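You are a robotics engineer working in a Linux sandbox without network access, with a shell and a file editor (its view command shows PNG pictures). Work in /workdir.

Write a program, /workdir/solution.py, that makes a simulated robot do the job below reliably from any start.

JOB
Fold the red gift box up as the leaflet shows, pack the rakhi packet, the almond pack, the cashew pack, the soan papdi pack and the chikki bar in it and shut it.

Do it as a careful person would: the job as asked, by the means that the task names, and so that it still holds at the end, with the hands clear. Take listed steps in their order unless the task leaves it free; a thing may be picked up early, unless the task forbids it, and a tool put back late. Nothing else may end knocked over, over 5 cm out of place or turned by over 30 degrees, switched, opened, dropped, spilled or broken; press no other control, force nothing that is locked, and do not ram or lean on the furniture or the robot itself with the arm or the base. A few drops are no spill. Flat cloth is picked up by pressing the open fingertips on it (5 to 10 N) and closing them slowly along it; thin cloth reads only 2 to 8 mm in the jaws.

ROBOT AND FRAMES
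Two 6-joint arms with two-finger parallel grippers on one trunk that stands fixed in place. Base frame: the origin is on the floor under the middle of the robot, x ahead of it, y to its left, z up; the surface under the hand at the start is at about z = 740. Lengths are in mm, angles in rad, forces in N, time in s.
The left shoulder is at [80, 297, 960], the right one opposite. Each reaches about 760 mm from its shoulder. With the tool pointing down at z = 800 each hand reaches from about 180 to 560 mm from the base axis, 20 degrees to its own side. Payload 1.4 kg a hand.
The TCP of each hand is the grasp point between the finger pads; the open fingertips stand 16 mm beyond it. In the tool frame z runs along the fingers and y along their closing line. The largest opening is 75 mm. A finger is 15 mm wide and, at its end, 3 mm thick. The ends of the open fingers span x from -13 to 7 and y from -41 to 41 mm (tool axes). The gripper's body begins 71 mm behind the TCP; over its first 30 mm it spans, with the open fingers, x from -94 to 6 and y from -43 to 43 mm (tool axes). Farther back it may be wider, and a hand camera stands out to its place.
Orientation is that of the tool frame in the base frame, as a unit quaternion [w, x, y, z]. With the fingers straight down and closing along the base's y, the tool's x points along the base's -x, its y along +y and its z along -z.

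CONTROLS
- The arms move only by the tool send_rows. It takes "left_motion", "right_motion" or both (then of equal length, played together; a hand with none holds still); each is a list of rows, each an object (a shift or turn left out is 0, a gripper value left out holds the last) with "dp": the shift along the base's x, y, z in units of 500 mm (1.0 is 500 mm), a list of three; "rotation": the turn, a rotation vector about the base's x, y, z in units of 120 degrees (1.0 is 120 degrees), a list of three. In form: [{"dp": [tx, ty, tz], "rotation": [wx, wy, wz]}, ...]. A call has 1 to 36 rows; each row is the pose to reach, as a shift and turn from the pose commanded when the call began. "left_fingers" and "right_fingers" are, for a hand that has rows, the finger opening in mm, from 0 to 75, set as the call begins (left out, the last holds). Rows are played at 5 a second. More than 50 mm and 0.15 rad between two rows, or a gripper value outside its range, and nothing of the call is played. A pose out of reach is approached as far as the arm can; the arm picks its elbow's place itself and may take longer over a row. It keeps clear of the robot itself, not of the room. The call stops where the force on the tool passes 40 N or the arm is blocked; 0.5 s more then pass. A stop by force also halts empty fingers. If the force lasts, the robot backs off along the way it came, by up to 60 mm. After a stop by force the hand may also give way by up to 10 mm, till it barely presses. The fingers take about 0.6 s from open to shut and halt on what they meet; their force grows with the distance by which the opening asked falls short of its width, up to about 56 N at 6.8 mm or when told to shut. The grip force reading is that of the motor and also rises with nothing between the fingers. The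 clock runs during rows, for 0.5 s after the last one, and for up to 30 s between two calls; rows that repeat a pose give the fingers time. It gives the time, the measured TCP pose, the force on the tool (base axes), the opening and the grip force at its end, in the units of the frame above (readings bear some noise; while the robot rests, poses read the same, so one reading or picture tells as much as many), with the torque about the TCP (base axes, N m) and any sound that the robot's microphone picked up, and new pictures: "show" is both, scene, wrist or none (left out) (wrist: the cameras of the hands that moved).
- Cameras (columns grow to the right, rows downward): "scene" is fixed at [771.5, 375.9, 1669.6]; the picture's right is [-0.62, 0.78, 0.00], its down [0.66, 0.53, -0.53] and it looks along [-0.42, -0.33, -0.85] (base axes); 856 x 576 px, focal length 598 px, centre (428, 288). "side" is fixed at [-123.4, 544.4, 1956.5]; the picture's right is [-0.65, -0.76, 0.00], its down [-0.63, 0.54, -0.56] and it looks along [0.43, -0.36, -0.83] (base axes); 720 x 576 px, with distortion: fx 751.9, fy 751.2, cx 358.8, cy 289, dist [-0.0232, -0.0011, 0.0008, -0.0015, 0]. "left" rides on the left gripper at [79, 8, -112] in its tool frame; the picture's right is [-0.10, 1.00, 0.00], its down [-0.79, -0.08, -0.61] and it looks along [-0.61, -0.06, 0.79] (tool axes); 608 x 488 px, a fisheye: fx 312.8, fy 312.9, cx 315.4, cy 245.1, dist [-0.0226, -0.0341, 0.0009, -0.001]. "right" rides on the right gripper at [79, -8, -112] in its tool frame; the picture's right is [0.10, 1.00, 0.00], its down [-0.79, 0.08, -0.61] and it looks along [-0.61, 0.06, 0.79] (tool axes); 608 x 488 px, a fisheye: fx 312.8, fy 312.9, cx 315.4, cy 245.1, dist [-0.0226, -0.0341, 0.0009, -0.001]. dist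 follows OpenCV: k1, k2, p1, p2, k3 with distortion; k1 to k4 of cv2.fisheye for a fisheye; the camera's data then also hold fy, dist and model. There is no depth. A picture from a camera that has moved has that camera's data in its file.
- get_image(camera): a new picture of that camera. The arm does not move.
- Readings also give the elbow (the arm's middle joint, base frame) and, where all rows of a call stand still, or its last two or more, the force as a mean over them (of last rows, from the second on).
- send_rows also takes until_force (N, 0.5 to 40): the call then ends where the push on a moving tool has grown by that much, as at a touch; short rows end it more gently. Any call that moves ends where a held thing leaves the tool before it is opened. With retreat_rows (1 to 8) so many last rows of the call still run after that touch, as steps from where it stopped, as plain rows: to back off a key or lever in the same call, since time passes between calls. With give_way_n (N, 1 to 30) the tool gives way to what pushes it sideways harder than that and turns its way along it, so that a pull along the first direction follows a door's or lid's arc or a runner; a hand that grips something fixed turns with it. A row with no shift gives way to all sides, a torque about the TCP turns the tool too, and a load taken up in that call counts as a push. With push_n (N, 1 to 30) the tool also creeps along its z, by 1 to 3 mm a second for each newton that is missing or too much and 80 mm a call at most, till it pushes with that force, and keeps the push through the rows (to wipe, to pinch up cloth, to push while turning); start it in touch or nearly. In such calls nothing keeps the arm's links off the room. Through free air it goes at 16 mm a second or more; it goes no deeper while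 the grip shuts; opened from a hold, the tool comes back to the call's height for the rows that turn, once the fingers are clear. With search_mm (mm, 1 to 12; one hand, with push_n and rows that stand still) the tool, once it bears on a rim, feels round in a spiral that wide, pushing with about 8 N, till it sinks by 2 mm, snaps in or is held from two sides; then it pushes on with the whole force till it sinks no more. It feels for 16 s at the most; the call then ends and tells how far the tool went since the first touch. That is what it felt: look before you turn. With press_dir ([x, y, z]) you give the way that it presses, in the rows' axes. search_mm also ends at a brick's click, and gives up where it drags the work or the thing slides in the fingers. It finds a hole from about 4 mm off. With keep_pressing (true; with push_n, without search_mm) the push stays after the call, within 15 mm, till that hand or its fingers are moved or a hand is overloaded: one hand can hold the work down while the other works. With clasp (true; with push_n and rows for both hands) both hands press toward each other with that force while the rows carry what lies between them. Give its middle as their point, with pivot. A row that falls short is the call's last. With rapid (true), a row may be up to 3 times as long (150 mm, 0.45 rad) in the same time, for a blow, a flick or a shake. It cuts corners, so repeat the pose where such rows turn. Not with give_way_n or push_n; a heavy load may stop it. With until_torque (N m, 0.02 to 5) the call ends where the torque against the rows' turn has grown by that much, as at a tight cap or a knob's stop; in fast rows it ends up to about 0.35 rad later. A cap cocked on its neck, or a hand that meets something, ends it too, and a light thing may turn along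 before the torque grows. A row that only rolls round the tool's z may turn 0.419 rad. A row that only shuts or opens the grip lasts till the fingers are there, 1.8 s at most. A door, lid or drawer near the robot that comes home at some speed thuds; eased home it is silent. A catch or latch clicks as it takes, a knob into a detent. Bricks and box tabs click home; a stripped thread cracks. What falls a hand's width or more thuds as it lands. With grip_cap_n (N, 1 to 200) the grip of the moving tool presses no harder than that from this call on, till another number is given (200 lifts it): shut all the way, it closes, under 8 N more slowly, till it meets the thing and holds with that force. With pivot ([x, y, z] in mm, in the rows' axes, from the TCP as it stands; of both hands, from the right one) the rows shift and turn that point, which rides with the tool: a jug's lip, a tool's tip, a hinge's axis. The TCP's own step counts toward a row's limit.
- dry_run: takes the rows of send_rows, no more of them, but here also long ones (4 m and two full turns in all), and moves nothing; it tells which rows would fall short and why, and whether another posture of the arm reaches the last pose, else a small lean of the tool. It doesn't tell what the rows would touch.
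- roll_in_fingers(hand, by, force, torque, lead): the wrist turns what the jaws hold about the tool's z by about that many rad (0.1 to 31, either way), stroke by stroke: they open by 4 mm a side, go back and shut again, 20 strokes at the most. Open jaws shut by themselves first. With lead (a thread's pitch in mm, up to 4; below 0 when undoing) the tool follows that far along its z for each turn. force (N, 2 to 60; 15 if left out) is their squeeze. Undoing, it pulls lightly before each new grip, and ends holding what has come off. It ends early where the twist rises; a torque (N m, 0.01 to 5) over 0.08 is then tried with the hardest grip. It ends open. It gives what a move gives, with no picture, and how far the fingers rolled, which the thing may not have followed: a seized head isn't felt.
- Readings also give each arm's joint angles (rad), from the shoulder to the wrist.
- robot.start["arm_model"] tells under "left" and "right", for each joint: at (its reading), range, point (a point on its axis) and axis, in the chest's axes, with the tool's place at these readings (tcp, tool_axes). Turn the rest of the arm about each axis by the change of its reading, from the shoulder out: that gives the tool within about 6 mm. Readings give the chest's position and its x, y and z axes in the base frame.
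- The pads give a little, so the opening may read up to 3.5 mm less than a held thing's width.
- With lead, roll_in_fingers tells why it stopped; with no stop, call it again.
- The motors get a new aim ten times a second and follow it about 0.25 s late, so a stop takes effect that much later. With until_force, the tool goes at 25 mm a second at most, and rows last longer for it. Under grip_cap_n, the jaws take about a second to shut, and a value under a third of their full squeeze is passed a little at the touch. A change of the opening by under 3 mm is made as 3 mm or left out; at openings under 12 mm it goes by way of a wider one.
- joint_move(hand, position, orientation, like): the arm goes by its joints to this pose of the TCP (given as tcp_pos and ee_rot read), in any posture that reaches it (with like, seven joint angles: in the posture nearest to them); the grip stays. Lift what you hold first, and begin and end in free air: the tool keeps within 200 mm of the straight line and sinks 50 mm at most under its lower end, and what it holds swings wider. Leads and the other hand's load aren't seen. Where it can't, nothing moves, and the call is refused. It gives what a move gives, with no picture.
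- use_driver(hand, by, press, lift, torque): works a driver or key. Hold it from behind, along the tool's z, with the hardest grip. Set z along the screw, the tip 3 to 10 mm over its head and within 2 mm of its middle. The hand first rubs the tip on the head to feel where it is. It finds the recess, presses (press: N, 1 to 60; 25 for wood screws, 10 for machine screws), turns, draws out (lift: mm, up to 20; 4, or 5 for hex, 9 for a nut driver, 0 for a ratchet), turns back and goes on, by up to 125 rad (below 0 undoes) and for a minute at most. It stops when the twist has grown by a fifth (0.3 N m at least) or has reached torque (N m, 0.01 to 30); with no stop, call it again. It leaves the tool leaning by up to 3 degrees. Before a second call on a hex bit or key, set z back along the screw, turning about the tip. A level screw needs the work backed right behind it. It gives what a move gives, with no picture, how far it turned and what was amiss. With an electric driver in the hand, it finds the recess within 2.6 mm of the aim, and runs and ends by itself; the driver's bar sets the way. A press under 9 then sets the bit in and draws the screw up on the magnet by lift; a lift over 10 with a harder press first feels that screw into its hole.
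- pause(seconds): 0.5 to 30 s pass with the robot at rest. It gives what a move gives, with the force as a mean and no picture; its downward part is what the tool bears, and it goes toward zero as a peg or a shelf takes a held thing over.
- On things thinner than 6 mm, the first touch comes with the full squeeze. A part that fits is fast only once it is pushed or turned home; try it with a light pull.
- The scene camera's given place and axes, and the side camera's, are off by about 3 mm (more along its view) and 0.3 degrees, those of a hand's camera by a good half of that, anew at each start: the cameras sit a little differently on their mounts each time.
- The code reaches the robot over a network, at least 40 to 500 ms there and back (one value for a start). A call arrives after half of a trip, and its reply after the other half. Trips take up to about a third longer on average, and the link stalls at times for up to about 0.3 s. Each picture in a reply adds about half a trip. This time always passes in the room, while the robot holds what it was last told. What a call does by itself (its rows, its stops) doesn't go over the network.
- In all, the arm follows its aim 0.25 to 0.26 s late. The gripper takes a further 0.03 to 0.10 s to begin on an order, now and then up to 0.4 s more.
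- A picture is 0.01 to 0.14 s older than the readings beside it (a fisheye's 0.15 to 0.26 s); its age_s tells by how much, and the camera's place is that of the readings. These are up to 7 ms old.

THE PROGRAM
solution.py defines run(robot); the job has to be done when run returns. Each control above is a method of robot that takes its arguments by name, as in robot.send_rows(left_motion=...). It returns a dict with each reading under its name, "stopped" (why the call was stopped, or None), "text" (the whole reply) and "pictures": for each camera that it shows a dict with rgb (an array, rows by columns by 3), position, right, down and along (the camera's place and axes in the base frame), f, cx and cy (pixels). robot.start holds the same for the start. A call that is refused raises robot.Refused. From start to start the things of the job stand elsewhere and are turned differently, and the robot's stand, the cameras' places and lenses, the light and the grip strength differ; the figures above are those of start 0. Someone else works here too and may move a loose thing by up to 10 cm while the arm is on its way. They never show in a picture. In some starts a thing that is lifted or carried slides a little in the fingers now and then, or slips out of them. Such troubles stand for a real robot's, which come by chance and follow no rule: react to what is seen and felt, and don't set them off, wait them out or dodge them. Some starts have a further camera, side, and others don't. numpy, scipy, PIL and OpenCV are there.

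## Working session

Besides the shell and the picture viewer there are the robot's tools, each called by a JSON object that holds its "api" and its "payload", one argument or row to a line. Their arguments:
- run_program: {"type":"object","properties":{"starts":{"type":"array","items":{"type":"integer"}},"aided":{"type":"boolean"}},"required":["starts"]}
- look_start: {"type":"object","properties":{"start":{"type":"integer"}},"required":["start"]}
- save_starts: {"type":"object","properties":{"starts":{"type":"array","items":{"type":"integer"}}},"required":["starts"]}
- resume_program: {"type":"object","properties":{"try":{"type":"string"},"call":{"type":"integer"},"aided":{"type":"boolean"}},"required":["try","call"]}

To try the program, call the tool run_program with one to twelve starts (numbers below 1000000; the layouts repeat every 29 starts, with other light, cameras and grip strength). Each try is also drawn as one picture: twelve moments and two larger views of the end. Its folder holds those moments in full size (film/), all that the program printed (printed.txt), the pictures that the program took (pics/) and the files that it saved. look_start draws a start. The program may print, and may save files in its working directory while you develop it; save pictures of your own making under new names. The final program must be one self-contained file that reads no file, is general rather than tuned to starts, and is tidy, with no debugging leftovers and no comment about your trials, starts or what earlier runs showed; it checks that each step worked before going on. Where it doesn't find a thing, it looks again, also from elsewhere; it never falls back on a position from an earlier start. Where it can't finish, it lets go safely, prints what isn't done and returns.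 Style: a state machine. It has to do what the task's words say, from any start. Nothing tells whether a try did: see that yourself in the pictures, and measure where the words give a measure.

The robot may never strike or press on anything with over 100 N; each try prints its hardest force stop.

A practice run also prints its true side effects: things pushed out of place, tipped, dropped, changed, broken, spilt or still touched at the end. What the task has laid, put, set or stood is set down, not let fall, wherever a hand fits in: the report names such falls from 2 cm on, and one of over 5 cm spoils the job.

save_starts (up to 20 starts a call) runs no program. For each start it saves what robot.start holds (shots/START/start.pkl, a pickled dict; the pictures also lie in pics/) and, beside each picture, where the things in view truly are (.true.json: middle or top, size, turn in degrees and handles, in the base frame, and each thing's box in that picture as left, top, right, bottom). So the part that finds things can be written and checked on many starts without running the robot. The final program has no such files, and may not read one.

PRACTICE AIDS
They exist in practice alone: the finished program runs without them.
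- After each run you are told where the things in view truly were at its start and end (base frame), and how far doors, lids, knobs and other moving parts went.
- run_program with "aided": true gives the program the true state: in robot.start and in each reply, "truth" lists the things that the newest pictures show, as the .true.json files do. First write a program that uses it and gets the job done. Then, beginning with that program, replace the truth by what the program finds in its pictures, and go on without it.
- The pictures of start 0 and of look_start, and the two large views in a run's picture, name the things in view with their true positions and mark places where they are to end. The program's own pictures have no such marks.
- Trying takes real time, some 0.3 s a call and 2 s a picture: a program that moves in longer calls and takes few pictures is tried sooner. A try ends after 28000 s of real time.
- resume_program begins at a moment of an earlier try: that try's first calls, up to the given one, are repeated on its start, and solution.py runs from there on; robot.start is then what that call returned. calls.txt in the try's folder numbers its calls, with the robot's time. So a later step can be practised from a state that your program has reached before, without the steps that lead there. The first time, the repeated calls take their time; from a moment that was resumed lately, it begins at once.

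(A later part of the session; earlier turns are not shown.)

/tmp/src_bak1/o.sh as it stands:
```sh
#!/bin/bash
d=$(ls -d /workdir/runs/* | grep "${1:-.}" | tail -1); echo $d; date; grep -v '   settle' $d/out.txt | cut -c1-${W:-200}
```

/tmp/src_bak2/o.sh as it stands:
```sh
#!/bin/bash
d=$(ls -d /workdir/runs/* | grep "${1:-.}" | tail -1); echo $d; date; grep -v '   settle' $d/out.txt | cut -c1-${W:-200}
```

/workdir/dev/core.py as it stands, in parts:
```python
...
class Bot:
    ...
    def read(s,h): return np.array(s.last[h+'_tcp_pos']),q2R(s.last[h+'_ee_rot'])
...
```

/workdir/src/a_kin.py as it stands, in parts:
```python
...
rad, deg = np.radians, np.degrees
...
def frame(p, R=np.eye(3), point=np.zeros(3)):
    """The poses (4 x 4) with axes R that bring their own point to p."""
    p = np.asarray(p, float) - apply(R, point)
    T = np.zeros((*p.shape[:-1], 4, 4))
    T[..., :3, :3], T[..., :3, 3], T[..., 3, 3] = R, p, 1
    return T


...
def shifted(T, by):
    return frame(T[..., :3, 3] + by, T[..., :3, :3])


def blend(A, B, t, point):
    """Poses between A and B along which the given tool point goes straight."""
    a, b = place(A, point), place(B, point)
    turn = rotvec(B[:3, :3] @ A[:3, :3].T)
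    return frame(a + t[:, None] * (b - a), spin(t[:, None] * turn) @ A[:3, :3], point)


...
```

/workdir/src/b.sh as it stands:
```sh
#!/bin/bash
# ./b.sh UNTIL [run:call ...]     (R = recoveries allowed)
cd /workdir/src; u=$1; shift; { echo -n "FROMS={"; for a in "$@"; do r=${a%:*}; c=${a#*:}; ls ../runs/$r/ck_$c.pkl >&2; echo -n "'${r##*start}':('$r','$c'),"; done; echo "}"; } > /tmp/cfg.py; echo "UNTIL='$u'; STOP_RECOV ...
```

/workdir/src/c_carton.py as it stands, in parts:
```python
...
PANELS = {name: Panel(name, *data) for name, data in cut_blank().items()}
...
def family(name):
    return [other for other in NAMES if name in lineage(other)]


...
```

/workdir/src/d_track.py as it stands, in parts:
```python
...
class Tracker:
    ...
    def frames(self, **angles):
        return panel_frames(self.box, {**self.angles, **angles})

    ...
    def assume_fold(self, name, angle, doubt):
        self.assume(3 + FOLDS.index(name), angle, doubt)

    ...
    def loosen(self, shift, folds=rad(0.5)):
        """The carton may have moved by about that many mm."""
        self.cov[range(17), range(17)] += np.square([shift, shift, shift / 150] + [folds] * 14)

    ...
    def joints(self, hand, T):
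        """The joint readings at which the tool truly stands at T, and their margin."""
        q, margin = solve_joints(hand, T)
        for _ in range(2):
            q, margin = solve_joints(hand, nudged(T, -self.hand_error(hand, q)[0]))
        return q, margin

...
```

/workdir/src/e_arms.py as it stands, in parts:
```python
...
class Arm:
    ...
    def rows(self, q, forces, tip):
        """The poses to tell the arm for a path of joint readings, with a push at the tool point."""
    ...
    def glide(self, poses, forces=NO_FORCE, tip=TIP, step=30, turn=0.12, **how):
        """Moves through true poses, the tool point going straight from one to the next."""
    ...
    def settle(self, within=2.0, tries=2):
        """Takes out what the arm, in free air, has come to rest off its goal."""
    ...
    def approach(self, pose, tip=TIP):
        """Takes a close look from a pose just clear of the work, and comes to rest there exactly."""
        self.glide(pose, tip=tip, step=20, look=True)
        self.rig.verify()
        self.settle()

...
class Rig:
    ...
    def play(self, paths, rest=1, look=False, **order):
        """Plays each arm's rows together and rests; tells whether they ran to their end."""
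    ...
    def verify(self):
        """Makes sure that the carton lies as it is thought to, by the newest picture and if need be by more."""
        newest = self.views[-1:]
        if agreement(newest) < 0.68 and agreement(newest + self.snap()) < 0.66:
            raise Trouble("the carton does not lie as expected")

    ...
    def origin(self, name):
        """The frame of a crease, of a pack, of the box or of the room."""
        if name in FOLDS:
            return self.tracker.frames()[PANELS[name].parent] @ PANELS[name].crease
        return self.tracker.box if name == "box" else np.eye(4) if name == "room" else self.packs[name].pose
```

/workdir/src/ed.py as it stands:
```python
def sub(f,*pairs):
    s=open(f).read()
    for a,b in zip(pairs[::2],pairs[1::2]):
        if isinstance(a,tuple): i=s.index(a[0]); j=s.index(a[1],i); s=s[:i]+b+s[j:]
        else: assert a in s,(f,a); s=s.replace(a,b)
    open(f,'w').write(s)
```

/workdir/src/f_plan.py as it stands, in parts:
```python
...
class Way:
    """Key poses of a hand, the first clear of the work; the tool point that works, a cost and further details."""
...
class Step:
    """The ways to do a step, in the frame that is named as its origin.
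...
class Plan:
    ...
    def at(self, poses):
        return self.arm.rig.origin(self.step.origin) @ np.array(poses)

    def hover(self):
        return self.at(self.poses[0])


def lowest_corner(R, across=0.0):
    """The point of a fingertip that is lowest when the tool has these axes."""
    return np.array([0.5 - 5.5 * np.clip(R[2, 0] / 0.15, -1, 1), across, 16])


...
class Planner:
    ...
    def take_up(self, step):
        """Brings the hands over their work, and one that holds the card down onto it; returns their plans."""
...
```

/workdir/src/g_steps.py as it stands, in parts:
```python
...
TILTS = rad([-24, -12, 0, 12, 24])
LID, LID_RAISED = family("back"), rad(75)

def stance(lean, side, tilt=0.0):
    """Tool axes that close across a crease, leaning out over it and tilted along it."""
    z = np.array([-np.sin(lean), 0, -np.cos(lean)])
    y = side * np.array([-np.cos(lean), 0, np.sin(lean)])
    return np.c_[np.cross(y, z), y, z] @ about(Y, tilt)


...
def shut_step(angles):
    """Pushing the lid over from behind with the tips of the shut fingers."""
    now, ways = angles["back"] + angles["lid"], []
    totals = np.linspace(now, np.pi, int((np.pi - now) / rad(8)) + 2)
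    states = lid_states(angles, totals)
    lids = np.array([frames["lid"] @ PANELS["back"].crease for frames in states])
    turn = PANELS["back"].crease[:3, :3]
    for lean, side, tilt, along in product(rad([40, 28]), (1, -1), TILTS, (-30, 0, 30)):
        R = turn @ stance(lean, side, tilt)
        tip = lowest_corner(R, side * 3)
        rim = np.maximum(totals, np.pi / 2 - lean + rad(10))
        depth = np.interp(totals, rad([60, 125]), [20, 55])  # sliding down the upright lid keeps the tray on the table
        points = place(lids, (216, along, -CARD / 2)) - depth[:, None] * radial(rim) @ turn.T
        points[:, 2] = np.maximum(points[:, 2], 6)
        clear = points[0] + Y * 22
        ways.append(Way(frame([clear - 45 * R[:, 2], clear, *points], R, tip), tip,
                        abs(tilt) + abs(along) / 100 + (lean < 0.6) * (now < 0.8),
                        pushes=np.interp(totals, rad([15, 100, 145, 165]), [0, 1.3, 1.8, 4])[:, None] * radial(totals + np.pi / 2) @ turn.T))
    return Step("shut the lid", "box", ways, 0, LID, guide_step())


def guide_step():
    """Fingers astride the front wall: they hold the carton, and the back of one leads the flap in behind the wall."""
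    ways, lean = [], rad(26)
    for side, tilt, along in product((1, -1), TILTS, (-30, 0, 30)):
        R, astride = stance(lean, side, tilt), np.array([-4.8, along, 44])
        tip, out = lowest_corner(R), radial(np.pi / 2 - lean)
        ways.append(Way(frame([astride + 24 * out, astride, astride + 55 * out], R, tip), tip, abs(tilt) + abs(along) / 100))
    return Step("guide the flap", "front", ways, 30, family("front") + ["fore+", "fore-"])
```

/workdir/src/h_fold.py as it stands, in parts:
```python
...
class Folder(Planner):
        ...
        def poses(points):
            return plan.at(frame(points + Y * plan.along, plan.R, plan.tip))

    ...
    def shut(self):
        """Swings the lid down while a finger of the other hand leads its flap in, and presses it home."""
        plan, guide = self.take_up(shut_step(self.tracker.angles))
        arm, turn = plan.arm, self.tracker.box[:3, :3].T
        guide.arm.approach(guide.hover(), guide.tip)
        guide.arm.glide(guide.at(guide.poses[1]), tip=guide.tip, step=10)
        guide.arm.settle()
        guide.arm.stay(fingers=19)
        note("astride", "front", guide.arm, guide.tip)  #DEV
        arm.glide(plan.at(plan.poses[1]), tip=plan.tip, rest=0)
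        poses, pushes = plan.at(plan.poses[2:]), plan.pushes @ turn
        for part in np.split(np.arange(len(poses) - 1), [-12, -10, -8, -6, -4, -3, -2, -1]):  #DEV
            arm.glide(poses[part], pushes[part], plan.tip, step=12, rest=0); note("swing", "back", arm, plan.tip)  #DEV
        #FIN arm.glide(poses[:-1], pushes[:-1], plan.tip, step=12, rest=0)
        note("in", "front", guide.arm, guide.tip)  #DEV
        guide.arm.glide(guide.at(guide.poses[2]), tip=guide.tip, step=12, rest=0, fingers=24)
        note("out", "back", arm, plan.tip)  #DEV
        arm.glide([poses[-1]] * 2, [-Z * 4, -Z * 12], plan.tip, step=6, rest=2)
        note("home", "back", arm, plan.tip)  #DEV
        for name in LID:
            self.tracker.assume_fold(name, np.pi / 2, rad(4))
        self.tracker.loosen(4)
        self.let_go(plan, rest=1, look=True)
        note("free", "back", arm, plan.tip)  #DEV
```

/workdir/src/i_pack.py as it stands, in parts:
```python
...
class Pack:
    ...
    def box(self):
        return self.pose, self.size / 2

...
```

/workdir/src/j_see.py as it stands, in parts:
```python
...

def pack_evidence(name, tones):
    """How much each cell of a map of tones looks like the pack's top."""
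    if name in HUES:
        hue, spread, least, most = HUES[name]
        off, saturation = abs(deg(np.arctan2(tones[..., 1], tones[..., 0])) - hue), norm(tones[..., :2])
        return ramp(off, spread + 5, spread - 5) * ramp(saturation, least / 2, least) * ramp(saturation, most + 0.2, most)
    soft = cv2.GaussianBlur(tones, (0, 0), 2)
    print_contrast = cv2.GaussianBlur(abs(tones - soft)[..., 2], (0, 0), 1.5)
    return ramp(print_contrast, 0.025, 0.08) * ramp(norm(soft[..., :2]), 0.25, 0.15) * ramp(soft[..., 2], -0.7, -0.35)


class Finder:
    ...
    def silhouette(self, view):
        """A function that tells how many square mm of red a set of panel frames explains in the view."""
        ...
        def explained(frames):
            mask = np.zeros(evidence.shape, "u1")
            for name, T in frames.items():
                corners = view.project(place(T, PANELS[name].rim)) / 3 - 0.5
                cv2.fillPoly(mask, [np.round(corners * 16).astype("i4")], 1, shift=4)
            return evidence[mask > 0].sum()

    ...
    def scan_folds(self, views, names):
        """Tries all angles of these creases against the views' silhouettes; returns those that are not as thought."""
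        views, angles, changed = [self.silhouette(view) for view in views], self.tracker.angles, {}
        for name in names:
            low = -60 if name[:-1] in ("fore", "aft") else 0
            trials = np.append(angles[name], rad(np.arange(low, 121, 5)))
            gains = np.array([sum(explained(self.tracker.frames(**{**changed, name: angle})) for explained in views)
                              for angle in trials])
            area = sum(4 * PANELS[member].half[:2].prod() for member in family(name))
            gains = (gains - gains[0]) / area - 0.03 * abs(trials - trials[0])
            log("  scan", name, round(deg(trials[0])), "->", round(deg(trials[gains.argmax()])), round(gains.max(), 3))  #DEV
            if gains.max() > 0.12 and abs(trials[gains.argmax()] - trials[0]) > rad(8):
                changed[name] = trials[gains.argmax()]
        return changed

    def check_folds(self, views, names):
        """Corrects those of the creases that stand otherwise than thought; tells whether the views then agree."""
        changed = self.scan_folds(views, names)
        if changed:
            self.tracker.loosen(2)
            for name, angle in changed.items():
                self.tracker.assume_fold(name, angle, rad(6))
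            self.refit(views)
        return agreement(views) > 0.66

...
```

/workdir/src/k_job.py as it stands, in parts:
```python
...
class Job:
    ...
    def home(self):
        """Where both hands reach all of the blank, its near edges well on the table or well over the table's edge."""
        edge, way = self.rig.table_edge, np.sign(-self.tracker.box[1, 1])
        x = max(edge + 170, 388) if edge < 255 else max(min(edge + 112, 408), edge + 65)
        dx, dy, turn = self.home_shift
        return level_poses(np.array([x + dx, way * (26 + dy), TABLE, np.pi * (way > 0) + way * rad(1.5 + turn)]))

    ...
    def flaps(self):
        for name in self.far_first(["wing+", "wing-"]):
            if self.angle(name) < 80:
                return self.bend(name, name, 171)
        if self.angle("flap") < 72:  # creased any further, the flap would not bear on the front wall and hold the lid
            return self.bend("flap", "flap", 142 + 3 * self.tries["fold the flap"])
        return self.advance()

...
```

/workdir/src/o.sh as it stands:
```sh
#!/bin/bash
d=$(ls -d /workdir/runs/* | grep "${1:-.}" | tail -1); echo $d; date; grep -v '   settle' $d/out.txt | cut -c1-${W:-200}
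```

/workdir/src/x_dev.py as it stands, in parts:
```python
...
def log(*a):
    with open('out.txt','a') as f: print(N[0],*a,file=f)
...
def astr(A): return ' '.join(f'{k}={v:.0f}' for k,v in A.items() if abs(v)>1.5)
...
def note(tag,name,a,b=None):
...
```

```bash
cd /workdir/src && cat > /tmp/e.py <<'EOF'
from ed import sub
sub('g_steps.py', 'ways, lean = [], rad(26)', 'ways, lean = [], rad(33)')
sub('j_see.py', ('        views, angles, changed = [self.silhouette','    def check_folds'), '''        views, changed = [self.silhouette(view) for view in views], {}
        for name in names:
            angles = {**self.tracker.angles, **changed}
            trials = [{name: angles[name]}, *fold_trials(name)]
            gains = np.array([sum(explained(self.tracker.frames(**{**changed, **trial})) for explained in views)
                              for trial in trials])
            off = np.array([max(abs(angle - angles[crease]) for crease, angle in trial.items()) for trial in trials])
            area = sum(4 * PANELS[member].half[:2].prod() for member in family(name))
            gains = (gains - gains[0]) / area - 0.03 * off
            log("  scan", name, round(deg(angles[name])), "->", astr({k: deg(v) for k, v in trials[gains.argmax()].items()}), round(gains.max(), 3))  #DEV
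            if gains.max() > 0.12 and off[gains.argmax()] > rad(8):
                changed.update(trials[gains.argmax()])
        return changed

''', '''def pack_evidence(name, tones):''', '''def fold_trials(name):
    """Angles to try for a crease: alone, and along with those of the creases that spring back with it."""
    low = -60 if name[:-1] in ("fore", "aft") else 0
    trials = [{name: angle} for angle in rad(np.arange(low, 121, 5))]
    beyond = {"front": ("top", "inner"), "back": ("lid",)}.get(name)
    for angle, next_angle in product(rad(np.arange(0, 101, 10)), repeat=2) if beyond else ():
        trials.append({name: angle, **dict.fromkeys(beyond, next_angle)})
    return trials


def pack_evidence(name, tones):''')
EOF
./pp /tmp/e.py; cat dv.py dr.py; R=0 ./b.sh END 044_start29:397
```

```text
# offline helpers
import sys,glob,pickle,time; sys.path.insert(0,'/workdir/src')
from d_track import *
from PIL import Image
np.set_printoptions(precision=1,suppress=True,linewidth=220)
def rundir(n):
    if '_' in str(n): a,b=n.split('_'); return f'/workdir/runs/{int(a):03d}_start{b}'
    return sorted(glob.glob(f'/workdir/runs/{int(n):03d}_*'))[0] if n is not None else sorted(glob.glob('/workdir/runs/*'))[-1]
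def load(n=None):
    L=[]
    with open(rundir(n)+'/log.pkl','rb') as f:
        while True:
            try: L.append(pickle.load(f))
            except EOFError: return L
def pic(d,c):
    p=dict(d['pictures'][c])
    if p['rgb'].ndim<3: p['rgb']=cv2.imdecode(p['rgb'],1)
    return p
def sheet(ims,cols=3,scale=1,path='/tmp/a.png',gain=1):
    h=max(i.shape[0] for i in ims); w=max(i.shape[1] for i in ims)
    ims=[np.pad(i,((0,h-i.shape[0]),(0,w-i.shape[1]),(0,0))) for i in ims]; ims+=[ims[0]*0]*(-len(ims)%cols)
    g=np.vstack([np.hstack(ims[i:i+cols]) for i in range(0,len(ims),cols)])
    g=np.clip(g*float(gain),0,255).astype('u1')
    Image.fromarray(cv2.resize(g,None,fx=scale,fy=scale,interpolation=cv2.INTER_AREA)).save(path)
def label(im,t): im=np.ascontiguousarray(im); cv2.putText(im,str(t),(5,22),0,.7,(255,255,0),2); return im
TN={'front':'front wall','top':'wall top','inner':'inner wall','back':'back wall','lid':'lid','flap':'lid flap'}
for s,w in(('+','right'),('-','left')): TN.update({'side'+s:w+' side','fore'+s:w+' front ear','aft'+s:w+' back ear','wing'+s:w+' lid wing'})
def truth(r): return {x['name'].replace('red gift box ',''):x for x in (r['truth']['things'] if isinstance(r['truth'],dict) else r['truth'])}
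def tang(r): t=truth(r); return {k:t[v]['now'] for k,v in TN.items() if v in t and 'now' in t[v]}
def overlay(view,tr=None,scale=1):
    im=cv2.resize(view.rgb,None,fx=scale,fy=scale,interpolation=cv2.INTER_CUBIC)
    if hasattr(view,'fit'):
        panel,px,n,off,found=view.fit
        for p,m,o,f in zip(px,n,off,found): cv2.circle(im,tuple(np.round((p*scale-.5)*16).astype(int)),20,(0,255,0) if f and abs(o)<1.5 else (255,255,0) if f else (0,120,255),-1,cv2.LINE_AA,4)
    return im
import json
def shot(n):
    s=pickle.load(open(f'/workdir/shots/{n}/start.pkl','rb')); T={}
    for f in glob.glob(f'/workdir/shots/{n}/pics/*.true.json'): T.update({t['name']:t for t in json.load(open(f))['things']})
    return s,T
def ortho(view,x0=100,x1=900,y0=-750,y1=650,res=2,z=740):
    X_,Y_=np.meshgrid(np.arange(x1,x0,-res),np.arange(y1,y0,-res),indexing='ij'); px=view.project(np.stack([X_,Y_,0*X_+z],-1).astype(float))
    return (view.sample(px)*view.shows(px,1)[...,None]).astype('u1')
# offline replay helpers
from dv import *
import builtins
for k_ in('log','note','record','seen'): setattr(builtins,k_,lambda *a,**k:None)
from j_see import *
SURV=[58,59,62,65,66,69,71,75,78,83]
class Fake:
    def __init__(s,d): s.start={**d,'pictures':{c:pic(d,c) for c in d['pictures']}}
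def tpose(t): return frame(t['centre'],about(Z,rad(t['yaw'])))
def views_of(rig,L):
    V=[]
    for d in L:
        rig.reply=d
        for c in d['pictures']: v=rig.view(c,pic(d,c)); v.d=d; V.append(v)
    return V
def perr(p,t):
    m=90 if p.size[0]==p.size[1] else 180
    return p.pose[:3,3]-t['centre'],(deg(heading_of(p.pose))-t['yaw']+m/2)%m-m/2
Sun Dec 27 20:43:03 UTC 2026../runs/044_start29/ck_397.pkl
```

{"api": "resume_program", "payload": {
  "try": "044_start29",
  "call": 397,
  "aided": true
}}

```text
start 29: the program ran to its end; ended at 816 s after 34 calls; force stops 0; side effects: none; picture: runs/052_start29/film.png
truly, at the start (base frame, mm): red gift box middle [366.0, 102.0, 741.0], turned -165.0 degrees; rakhi packet middle [285.0, 304.0, 751.0], turned 147.0 degrees; red gift box inside top [366.0, 101.0, 743.0], turned -165.0 degrees; almond pack middle [398.0, 281.0, 753.0], turned 14.0 degrees; cashew pack middle [406.0, 387.0, 750.0], turned -50.0 degrees; soan papdi pack middle [608.0, 286.0, 750.0], turned -35.0 degrees; chikki bar middle [496.0, -363.0, 748.0], turned 111.0 degrees; red gift box right back ear middle [272.0, -40.0, 741.0], turned to 0.0 degrees (shut 90.0, open 0.0); red gift box right side middle [242.0, 68.0, 742.0], turned to -0.0 degrees (shut 90.0, open 0.0); red gift box back wall middle [396.0, -7.0, 741.0], turned to -0.0 degrees (shut 90.0, open 0.0); red gift box right lid wing middle [312.0, -145.0, 741.0], turned to 0.0 degrees (shut 90.0, open 0.0); red gift box inner wall middle [320.0, 269.0, 741.0], turned to 0.0 degrees (shut 90.0, open 0.0); red gift box wall top middle [328.0, 240.0, 741.0], turned to 0.0 degrees (shut 90.0, open 0.0); red gift box lid middle [424.0, -111.0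, 741.0], turned to 0.0 degrees (shut 90.0, open 0.0); red gift box front wall middle [336.0, 212.0, 741.0], turned to -0.0 degrees (shut 90.0, open 0.0); red gift box right front ear middle [213.0, 177.0, 742.0], turned to -0.0 degrees (shut 90.0, open 0.0)
truly, at the end (base frame, mm): red gift box middle [388.0, 38.0, 741.0], turned -177.0 degrees; rakhi packet middle [386.0, -5.0, 751.0], turned -179.0 degrees; red gift box inside top [388.0, 36.0, 743.0], turned -177.0 degrees; almond pack middle [430.0, 65.0, 753.0], turned 2.0 degrees; cashew pack middle [345.0, 62.0, 753.0], turned 2.0 degrees; soan papdi pack middle [424.0, 65.0, 773.0], turned -87.0 degrees; chikki bar middle [387.0, -4.0, 768.0], turned -178.0 degrees; red gift box wall top middle [384.0, 121.0, 795.0], turned to 89.2 degrees (shut 90.0, open 0.0); red gift box front wall middle [384.0, 124.0, 768.0], turned to 89.5 degrees (shut 90.0, open 0.0); red gift box lid middle [393.0, -70.0, 862.0], turned to 49.8 degrees (shut 90.0, open 0.0); red gift box inner wall middle [385.0, 117.0, 769.0], turned to 90.0 degrees (shut 90.0, open 0.0); red gift box right lid wing middle [296.0, -54.0, 862.0], turned to 92.6 degrees (shut 90.0, open 0.0); red gift box lid flap middle [392.0, -50.0, 963.0], turned to 10.7 degrees (shut 90.0, open 0.0); red gift box right back ear middle [319.0, -50.0, 768.0], turned to 88.2 degrees (shut 90.0, open 0.0); red gift box back wall middle [393.0, -66.0, 762.0], turned to 49.4 degrees (shut 90.0, open 0.0); red gift box right side middle [286.0, 33.0, 768.0], turned to 89.3 degrees (shut 90.0, open 0.0)
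truly, parts that move: red gift box right back ear turns from 90 (shut) to 0 (open) degrees: 0 at the start, 0 to 88.2 on the way, 88.2 at the end; red gift box right side turns from 90 (shut) to 0 (open) degrees: -0 at the start, -0 to 89.3 on the way, 89.3 at the end; red gift box back wall turns from 90 (shut) to 0 (open) degrees: -0 at the start, -0.3 to 87.7 on the way, 49.4 at the end; red gift box right lid wing turns from 90 (shut) to 0 (open) degrees: 0 at the start, 0 to 172 on the way, 92.6 at the end; red gift box inner wall turns from 90 (shut) to 0 (open) degrees: 0 at the start, 0 to 109.6 on the way, 90 at the end; red gift box wall top turns from 90 (shut) to 0 (open) degrees: 0 at the start, 0 to 94 on the way, 89.2 at the end; red gift box lid turns from 90 (shut) to 0 (open) degrees: 0 at the start, -1.3 to 92 on the way, 49.8 at the end; red gift box front wall turns from 90 (shut) to 0 (open) degrees: -0 at the start, -0 to 90.5 on the way, 89.5 at the end
Trouble: the carton does not lie as expected
Not done: shutting the lid
```

```bash
cd /workdir/src && W=170 ./o.sh start29 | tail -32
```

```text
402   astride [-5.1  0.7 43. ] aim [-4.8  0.  44. ] w 18.6 g 0.1 F [ 0. -0.  1.] tr 4 0.01 front=90 top=89 inner=90 side+=89 fore+=90 side-=89 fore-=90 [388.0, 32.0, 741.
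404   swing [ 41.9   0.  180.5] aim [ 42.7  -0.  180.6] w 0.0 g 41.4 F [ 1. -1. -1.] tr 7 0.02 lid=9 flap=74 wing+=93 wing-=95 [388.0, 32.0, 741.0] -179.0 
405   swing [ -6.7  -0.9 177.7] aim [ -4.8  -0.  177. ] w 0.0 g 41.5 F [ 3. -2.  0.] tr 4 0.01 lid=9 flap=74 wing+=93 wing-=95 [388.0, 33.0, 741.0] -179.0 
406   swing [-37.3   1.1 163. ] aim [-37.6  -0.  162.4] w 0.0 g 41.6 F [ 2. -1.  1.] tr 7 0.01 lid=17 flap=74 wing+=93 wing-=95 [388.0, 33.0, 741.0] -179.0 
407   swing [-61.4  -1.5 143.1] aim [-60.8  -0.  141.6] w 0.0 g 42.3 F [ 2. -2.  2.] tr 9 0.01 lid=32 flap=74 wing+=93 wing-=95 [388.0, 33.0, 741.0] -179.0 
408   swing [-83.3  -1.5 123.1] aim [-82.3  -0.  121.8] w 0.0 g 42.5 F [ 2. -2.  2.] tr 9 0.02 lid=48 flap=74 wing+=93 wing-=95 [388.0, 33.0, 741.0] -179.0 
409   swing [-92.5  -1.4 109.9] aim [-90.9  -0.  109.9] w 0.0 g 41.6 F [ 2. -2.  2.] tr 12 0.04 lid=57 flap=74 wing+=93 wing-=94 [388.0, 32.0, 741.0] -179.0 
410   swing [-94.5  -1.4 103.1] aim [-97.7  -0.   97. ] w 0.0 g 42.4 F [ 6. -4.  6.] tr 24 0.05 lid=60 flap=74 wing+=93 wing-=94 [388.0, 32.0, 741.0] -179.0 
411   swing [-98.5   0.1  90. ] aim [-102.8   -0.    83.3] w 0.0 g 41.6 F [ 4. -2.  8.] tr 30 0.07 lid=68 flap=90 wing+=93 wing-=94 [388.0, 33.0, 741.0] -179.0 
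412   swing [-103.5    1.5   88.6] aim [-105.9   -0.    69. ] w 0.0 g 41.6 F [ 5. -1. 13.] tr 45 0.11 lid=68 flap=93 wing+=93 wing-=94 [389.0, 38.0, 741.0] -179.0 
412   in [ 1.7 -0.5 37.5] aim [-4.8  0.  44. ] w 18.2 g 0.1 F [ 1. -1. -2.] tr 7 0.04 front=90 top=89 inner=90 fore+=90 fore-=90 [389.0, 38.0, 741.0] -179.0 
413   out [-108.     2.6   85.3] aim [-105.9   -0.    69. ] w 0.0 g 41.6 F [ 4. -1. 10.] tr 43 0.11 lid=70 flap=51 wing+=93 wing-=94 [388.0, 44.0, 741.0] -178.0 
414   home [-102.3    0.9   51.6] aim [-107.1   -0.    54.4] w 0.0 g 41.8 F [ 3. -0. 14.] tr 75 0.23 back=88 lid=92 flap=-22 wing+=93 wing-=94 [388.0, 38.0, 741.0] -177.0
415 see right 46/71 LOW [ 2.3 -6.5] 0.8 lid=90/80 flap=90/10 wing-=90/94
415   free [-106.6   -0.8  114.4] aim [-107.1   -0.6  114.5] w 0.0 g 41.5 F [ 0.  1. -2.] tr 7 0.02 lid=80 flap=10 wing+=93 wing-=94 [388.0, 38.0, 741.0] -177.0 
418 see scene 43/49  [ 1.7 -7.1] 0.7 back=88/49 lid=89/50 flap=90/11
419 see side 23/32  [ 1.5 -7.2] 0.7 back=88/49 lid=89/50 flap=90/11 wing-=90/94
420 see left 33/41  [ 1.7 -6.3] 0.6 back=89/49 lid=90/50 flap=90/11 wing-=90/94
421 see scene 43/49  [ 1.7 -6.6] 0.6 back=88/49 lid=90/50 flap=90/11 wing-=90/94
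422 see side 25/35  [ 1.6 -6.6] 0.6 back=88/49 lid=90/50 flap=90/11 wing-=90/94
422   scan back 88 -> back=50 lid=50 1.037
422   scan lid 50 -> lid=50 0.0
422   scan back 50 -> back=50 0.0
422   scan lid 50 -> lid=50 0.0
422 CK SHUT [389.  33.] -177 front=87 top=89 inner=90 back=52 lid=48 flap=91 side+=88 fore+=90 aft+=89 wing+=90 side-=89 fore-=90 aft-=85 wing-=92
422 t=802 SHUT THE LID  right score 1.93 at [ -0. 132. 176.] z [-0.02, 0.47, -0.88] x [-1.0, -0.0, 0.0] | left score 1.92 at [ -0. -91.  59.] z [0.02, -0.54, -0.84] x [-1
424 see right 13/66 LOW [ 1.1 -4.7] -0.5 flap=91/11
425 see scene 51/61  [ 1.  -4.7] -0.5 flap=91/11
426 see side 66/77  [ 1.  -4.6] -0.5 flap=91/11
426 TROUBLE the carton does not lie as expected
426 CK SHUT [389.  33.] -178 front=87 top=89 inner=90 back=52 lid=47 flap=91 side+=88 fore+=90 aft+=89 wing+=91 side-=89 fore-=90 aft-=85 wing-=92
431 END SHUT t 816.5 {'find the box': 1, 'look': 1, 'move the chikki bar aside': 1, 'move the rakhi packet aside': 1, 'move the almond pack aside': 3, 'slide the carton w
```

```bash
cd /workdir/src && cat > /tmp/e.py <<'EOF'
from ed import sub
sub('g_steps.py', 'LID, LID_RAISED = family("back"), rad(75)', 'LID, LID_RAISED, LID_AJAR = family("back"), rad(75), rad(156)',
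'''    now, ways = angles["back"] + angles["lid"], []
    totals = np.linspace(now, np.pi, int((np.pi - now) / rad(8)) + 2)
''','''    now, ways = min(angles["back"] + angles["lid"], LID_AJAR - rad(8)), []
    totals = np.r_[np.linspace(now, LID_AJAR, int((LID_AJAR - now) / rad(8)) + 2), rad([160, 163, 166, 173, 180])]
''')
s=open('g_steps.py').read(); s=s[:s.index('def guide_step')]+'''def guide_step():
    """The shut fingers stand before the front wall as a stop, and then push the flap in behind that wall."""
    ways, points = [], np.array([(22, 62), (3, 40), (24, 56), (22, 92), (-17, 85), (-14, 66), (26, 84)])
    for side, tilt, along in product((1, -1), TILTS, (-30, 0, 30)):
        R = stance(rad(36), side, tilt)
        tip = lowest_corner(R, side * 3)
        ways.append(Way(frame(np.insert(points, 1, along, 1), R, tip), tip, abs(tilt) + abs(along) / 100))
    return Step("guide the flap", "front", ways, 0, family("front") + ["fore+", "fore-"])

'''
open('g_steps.py','w').write(s)
sub('h_fold.py', ('        """Swings the lid down while','        for name in LID:\n'), '''        """Swings the lid down till it is ajar, lets the other hand push its flap in, and presses it home."""
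        plan, guide = self.take_up(shut_step(self.tracker.angles))
        arm, pushes = plan.arm, plan.pushes @ self.tracker.box[:3, :3].T
        guide.arm.approach(guide.hover(), guide.tip)
        guide.arm.glide(guide.at(guide.poses[1]), tip=guide.tip, step=10, rest=0)
        note("stop", "front", guide.arm, guide.tip)  #DEV
        arm.glide(plan.at(plan.poses[1]), tip=plan.tip, rest=0)
        arm.glide(plan.at(plan.poses[2:-5]), pushes[:-5], plan.tip, step=12, rest=0)
        note("ajar", "back", arm, plan.tip)  #DEV
        self.tracker.loosen(2)
        self.tracker.assume_fold("back", rad(89), rad(2))
        self.tracker.assume_fold("lid", LID_AJAR - rad(89), rad(3))
        expected = self.rig.origin("flap")[2, 3]
        guide.arm.glide(guide.at(guide.poses[2:4]), tip=guide.tip, step=12, look=True)
        self.rig.verify()
        guide.arm.settle()
        first = shifted(guide.at(guide.poses[4]), Z * np.clip(self.rig.origin("flap")[2, 3] - expected, -6, 10))
        inward = -1.5 * self.rig.origin("front")[:3, 0]
        guide.arm.glide(first, inward, guide.tip, step=6, rest=0)
        note("push", "front", guide.arm, guide.tip); note("push", "back", arm, plan.tip)  #DEV
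        t = np.linspace(0, 1, 8)[1:]
        self.rig.play({hand: hand.rows(self.tracker.joints(hand.hand, blend(hand.goal, last, t, tip))[0], push, tip)
                       for hand, last, push, tip in ((arm, plan.at(plan.poses[-3]), pushes[-3], plan.tip),
                                                     (guide.arm, guide.at(guide.poses[5]), inward, guide.tip))})
        note("in", "front", guide.arm, guide.tip); note("in", "back", arm, plan.tip)  #DEV
        guide.arm.glide(guide.at(guide.poses[6]), tip=guide.tip, step=12, rest=0)
        note("out", "back", arm, plan.tip)  #DEV
        arm.glide(plan.at(plan.poses[[-2, -1, -1]]), [-Z * 4, -Z * 4, -Z * 12], plan.tip, step=6, rest=2)
        note("home", "back", arm, plan.tip)  #DEV
''')
EOF
./pp /tmp/e.py; R=0 ./b.sh END 044_start29:397
```

```text
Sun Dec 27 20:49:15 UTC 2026../runs/044_start29/ck_397.pkl
```

{"api": "resume_program", "payload": {
  "try": "044_start29",
  "call": 397,
  "aided": true
}}

```text
start 29: the program ran to its end; ended at 809 s after 23 calls; force stops 0; side effects: none; picture: runs/053_start29/film.png
truly, at the start (base frame, mm): red gift box middle [366.0, 102.0, 741.0], turned -165.0 degrees; rakhi packet middle [285.0, 304.0, 751.0], turned 147.0 degrees; red gift box inside top [366.0, 101.0, 743.0], turned -165.0 degrees; almond pack middle [398.0, 281.0, 753.0], turned 14.0 degrees; cashew pack middle [406.0, 387.0, 750.0], turned -50.0 degrees; soan papdi pack middle [608.0, 286.0, 750.0], turned -35.0 degrees; chikki bar middle [496.0, -363.0, 748.0], turned 111.0 degrees; red gift box right back ear middle [272.0, -40.0, 741.0], turned to 0.0 degrees (shut 90.0, open 0.0); red gift box right side middle [242.0, 68.0, 742.0], turned to -0.0 degrees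 (shut 90.0, open 0.0); red gift box back wall middle [396.0, -7.0, 741.0], turned to -0.0 degrees (shut 90.0, open 0.0); red gift box right lid wing middle [312.0, -145.0, 741.0], turned to 0.0 degrees (shut 90.0, open 0.0); red gift box inner wall middle [320.0, 269.0, 741.0], turned to 0.0 degrees (shut 90.0, open 0.0); red gift box wall top middle [328.0, 240.0, 741.0], turned to 0.0 degrees (shut 90.0, open 0.0); red gift box lid middle [424.0, -111.0, 741.0], turned to 0.0 degrees (shut 90.0, open 0.0); red gift box front wall middle [336.0, 212.0, 741.0], turned to -0.0 degrees (shut 90.0, open 0.0); red gift box right front ear middle [213.0, 177.0, 742.0], turned to -0.0 degrees (shut 90.0, open 0.0)
truly, at the end (base frame, mm): red gift box middle [388.0, 32.0, 741.0], turned -179.0 degrees; red gift box wall top middle [386.0, 116.0, 795.0], turned to 89.2 degrees (shut 90.0, open 0.0); red gift box front wall middle [386.0, 119.0, 768.0], turned to 89.5 degrees (shut 90.0, open 0.0); red gift box lid flap middle [386.0, 107.0, 775.0], turned to 88.0 degrees (shut 90.0, open 0.0); red gift box inner wall middle [386.0, 112.0, 769.0], turned to 90.1 degrees (shut 90.0, open 0.0); red gift box right back ear middle [317.0, -53.0, 768.0], turned to 89.5 degrees (shut 90.0, open 0.0); red gift box back wall middle [389.0, -56.0, 768.0], turned to 87.6 degrees (shut 90.0, open 0.0); red gift box right lid wing middle [292.0, 27.0, 775.0], turned to 92.6 degrees (shut 90.0, open 0.0); red gift box right side middle [286.0, 30.0, 768.0], turned to 89.6 degrees (shut 90.0, open 0.0); red gift box lid middle [388.0, 25.0, 796.0], turned to 91.6 degrees (shut 90.0, open 0.0); red gift box left lid wing middle [483.0, 30.0, 775.0], turned to 93.9 degrees (shut 90.0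, open 0.0); red gift box left side middle [489.0, 34.0, 768.0], turned to 89.6 degrees (shut 90.0, open 0.0); gift box leaflet middle [714.0, -129.0, 873.0], turned -88.0 degrees
truly, parts that move: red gift box right back ear turns from 90 (shut) to 0 (open) degrees: 0 at the start, 0 to 89.5 on the way, 89.5 at the end; red gift box right side turns from 90 (shut) to 0 (open) degrees: -0 at the start, -0 to 89.6 on the way, 89.6 at the end; red gift box back wall turns from 90 (shut) to 0 (open) degrees: -0 at the start, -0 to 90.5 on the way, 87.6 at the end; red gift box right lid wing turns from 90 (shut) to 0 (open) degrees: 0 at the start, 0 to 93.2 on the way, 92.6 at the end; red gift box inner wall turns from 90 (shut) to 0 (open) degrees: 0 at the start, 0 to 90.1 on the way, 90.1 at the end; red gift box wall top turns from 90 (shut) to 0 (open) degrees: 0 at the start, 0 to 89.4 on the way, 89.2 at the end; red gift box lid turns from 90 (shut) to 0 (open) degrees: 0 at the start, -1.3 to 91.9 on the way, 91.6 at the end; red gift box front wall turns from 90 (shut) to 0 (open) degrees: -0 at the start, -0 to 89.5 on the way, 89.5 at the end
The box is folded, packed and shut.
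```

```bash
cd /workdir/src && W=190 ./o.sh start29 | tail -32
```

```text
/workdir/runs/053_start29
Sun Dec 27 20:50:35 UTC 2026
397 CK PACK [389.  31.] -179 front=87 top=89 inner=90 back=18 flap=74 side+=89 fore+=90 aft+=89 wing+=94 side-=89 fore-=90 aft-=85 wing-=94
397 t=766 SHUT THE LID  right score 1.73 at [ -0. 318.  56.] z [-0.01, 0.64, -0.77] x [-1.0, -0.0, 0.0] | left score 1.92 at [  -0. -101.   53.] z [0.01, -0.59, -0.81] x [-1.0, -0.0, 0.0] ga
399 see left 142/151  [ 0.8 -0.6] 0.0 
400 see left 141/151  [ 0.8 -0.5] 0.0 
401   stop [ 3.4  0.8 38.9] aim [ 3. -0. 40.] w 0.0 g 39.9 F [-0.  1.  0.] tr 4 0.01 front=90 top=89 inner=90 side+=89 fore+=90 side-=89 [388.0, 32.0, 741.0] -179.0 
404   ajar [-98.3  -0.1  94.6] aim [-97.2  -0.   98.2] w 0.0 g 41.6 F [ 1. -3.  3.] tr 15 0.04 back=90 lid=66 flap=74 wing+=93 wing-=94 [388.0, 34.0, 741.0] -179.0 
405 see left 24/34  [ 0.7 -1.4] 0.2 
407   push [-18.6   3.2  84.3] aim [-17.   -0.   83.3] w 0.0 g 39.6 F [3. 0. 0.] tr 6 0.02 front=90 top=89 inner=90 fore+=90 [388.0, 34.0, 741.0] -179.0 
407   push [-95.5   0.3  92.5] aim [-96.    0.1  98.2] w 0.0 g 42.2 F [1. 1. 2.] tr 13 0.03 back=88 lid=70 flap=102 wing+=93 wing-=94 [388.0, 34.0, 741.0] -179.0 
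408   in [-15.2   0.9  67.4] aim [-14.  -0.  66.] w 0.0 g 39.8 F [2. 0. 0.] tr 4 0.02 front=90 top=89 inner=90 fore+=90 [388.0, 32.0, 741.0] -179.0 
408   in [-98.3  -0.7  69.7] aim [-103.5   -0.    80.5] w 0.0 g 42.1 F [ 1. -1.  2.] tr 14 0.04 back=87 lid=84 flap=94 wing+=93 wing-=94 [388.0, 32.0, 741.0] -179.0 
409   out [-98.4  -0.7  69.5] aim [-103.5   -0.    80.5] w 0.0 g 41.0 F [ 1. -0.  2.] tr 14 0.04 back=87 lid=84 flap=92 wing+=93 wing-=94 [388.0, 32.0, 741.0] -179.0 
410   home [-100.1   -1.6   47.2] aim [-107.1   -0.    54.4] w 0.0 g 41.5 F [ 1.  0. 14.] tr 70 0.20 back=90 lid=92 flap=88 wing+=93 wing-=94 [388.0, 32.0, 741.0] -179.0 
411 see right 61/65  [2.3 9. ] 0.3 wing-=90/94
411   free [-97.7  -1.4 113.4] aim [-98.1  -1.8 115.3] w 0.0 g 42.1 F [-0. -0. -0.] tr 9 0.01 back=88 lid=92 flap=88 wing+=93 wing-=94 [388.0, 32.0, 741.0] -179.0 
414 see scene 36/45  [0.6 9.3] 0.3 
415 see side 25/29  [0.3 8.1] 0.2 wing-=90/94
416 see left 40/44  [-0.   0.8] 0.0 wing-=90/94
417 see scene 46/50  [0.  0.9] -0.1 wing-=90/94
418 see side 38/40  [0.  0.8] -0.1 wing-=90/94
418   scan back 88 -> back=90 0.012
418   scan lid 91 -> lid=91 0.0
418   scan back 88 -> back=90 0.012
418   scan lid 91 -> lid=91 0.0
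418 CK SHUT [388.  33.] -179 front=87 top=90 inner=90 back=88 lid=91 flap=90 side+=90 fore+=87 aft+=89 wing+=90 side-=89 fore-=90 aft-=85 wing-=90
420 END WITHDRAW t 808.9 {'find the box': 1, 'look': 1, 'move the chikki bar aside': 1, 'move the rakhi packet aside': 1, 'move the almond pack aside': 3, 'slide the carton within reach': 2,
```

```bash
cd /workdir/src && cat > /tmp/e.py <<'EOF'
from ed import sub
sub('g_steps.py', 'rad([15, 100, 145, 165]), [0, 1.3, 1.8, 4])', 'rad([15, 100, 165]), [0, 1.3, 2.3])')
sub('k_job.py', 'self.angle("flap") < 72:', 'self.angle("flap") < 66:')
EOF
./pp /tmp/e.py; R=3 ./b.sh END; cp -r /workdir/src /tmp/src_bak3; cat digest.py
```

```text
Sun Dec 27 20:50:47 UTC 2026
import sys,re
out=[]
AB={'RAKHI PACKET':'R','ALMOND PACK':'A','CASHEW PACK':'C','SOAN PAPDI PACK':'S','CHIKKI BAR':'K'}
for l in open(sys.argv[1]):
    m=re.match(r'\d+ t=\d+ ([A-Z+\- ]+?)  (l|r)\w+ score (\S+)',l)
    if m:
        t=m[1]
        for k,v in AB.items(): t=t.replace(k,v)
        if t.startswith('SET'): continue
        t=t.replace('PICK UP THE ','^').replace('DRAW THE ','draw').replace(' NEARER','').replace('PRY UP THE ','p').replace('FOLD THE EAR ','').replace('FOLD THE ','f').replace('SLIDE THE BLANK','slide').replace('SLIDE THE CARTON','drag').replace('PINCH THE ','s').replace('TUCK IN THE FRONT','tuck').replace('CLICK THE TABS HOME','click').replace('BACK WALL UP','B').replace('SHUT THE LID','shut').replace('SIDE','S').replace('WING','W').replace('INNER','I').replace('FLAP','F').replace('FRONT','Fr').replace('FORE','e').replace('AFT','a')
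        out.append(t+(m[2] if t[0] in '^d' else '')+('!' if float(m[3])<-.6 else ''))
    elif re.match(r'\d+ (OUT OF|TROUBLE|GIVE|relocate|EDGE|WALL|STOP|gone|HEARD (?!.*click))',l): out.append('['+l.split(' ',1)[1].strip().replace('OUT OF REACH the hands cannot get there to','OOR').replace("stopped in row","r").replace(" hand): the","").replace("force on the tool passed its limit at","F")[:48]+']')
    elif ' END ' in l: out.append(' '.join(l.split()[1:5]))
s=' '.join(out)
for std in('pI pS- fS- pS+ fS+','pI pS- fS- fS+'): s=s.replace(std,'SIDES')
s=s.replace('e- a- e+ a+','EARS').replace('fFr tuck click','FRONT').replace('pW- fW- pW+ fW+ pF fF','FLAPS').replace('pW- fW- fW+ pF fF','FLAPS')
s=re.sub(r"\[WALL (\S+)\] \[EDGE (\d+)\]",r"w\1 e\2",s).replace("SIDES EARS sS- sS+ FRONT FLAPS fB","FOLD"); s=re.sub(r"END WITHDRAW t (\d+)\S*",r"OK \1",s)
print(sys.argv[2],s[:int(sys.argv[3]) if sys.argv[3:] else 400])
```

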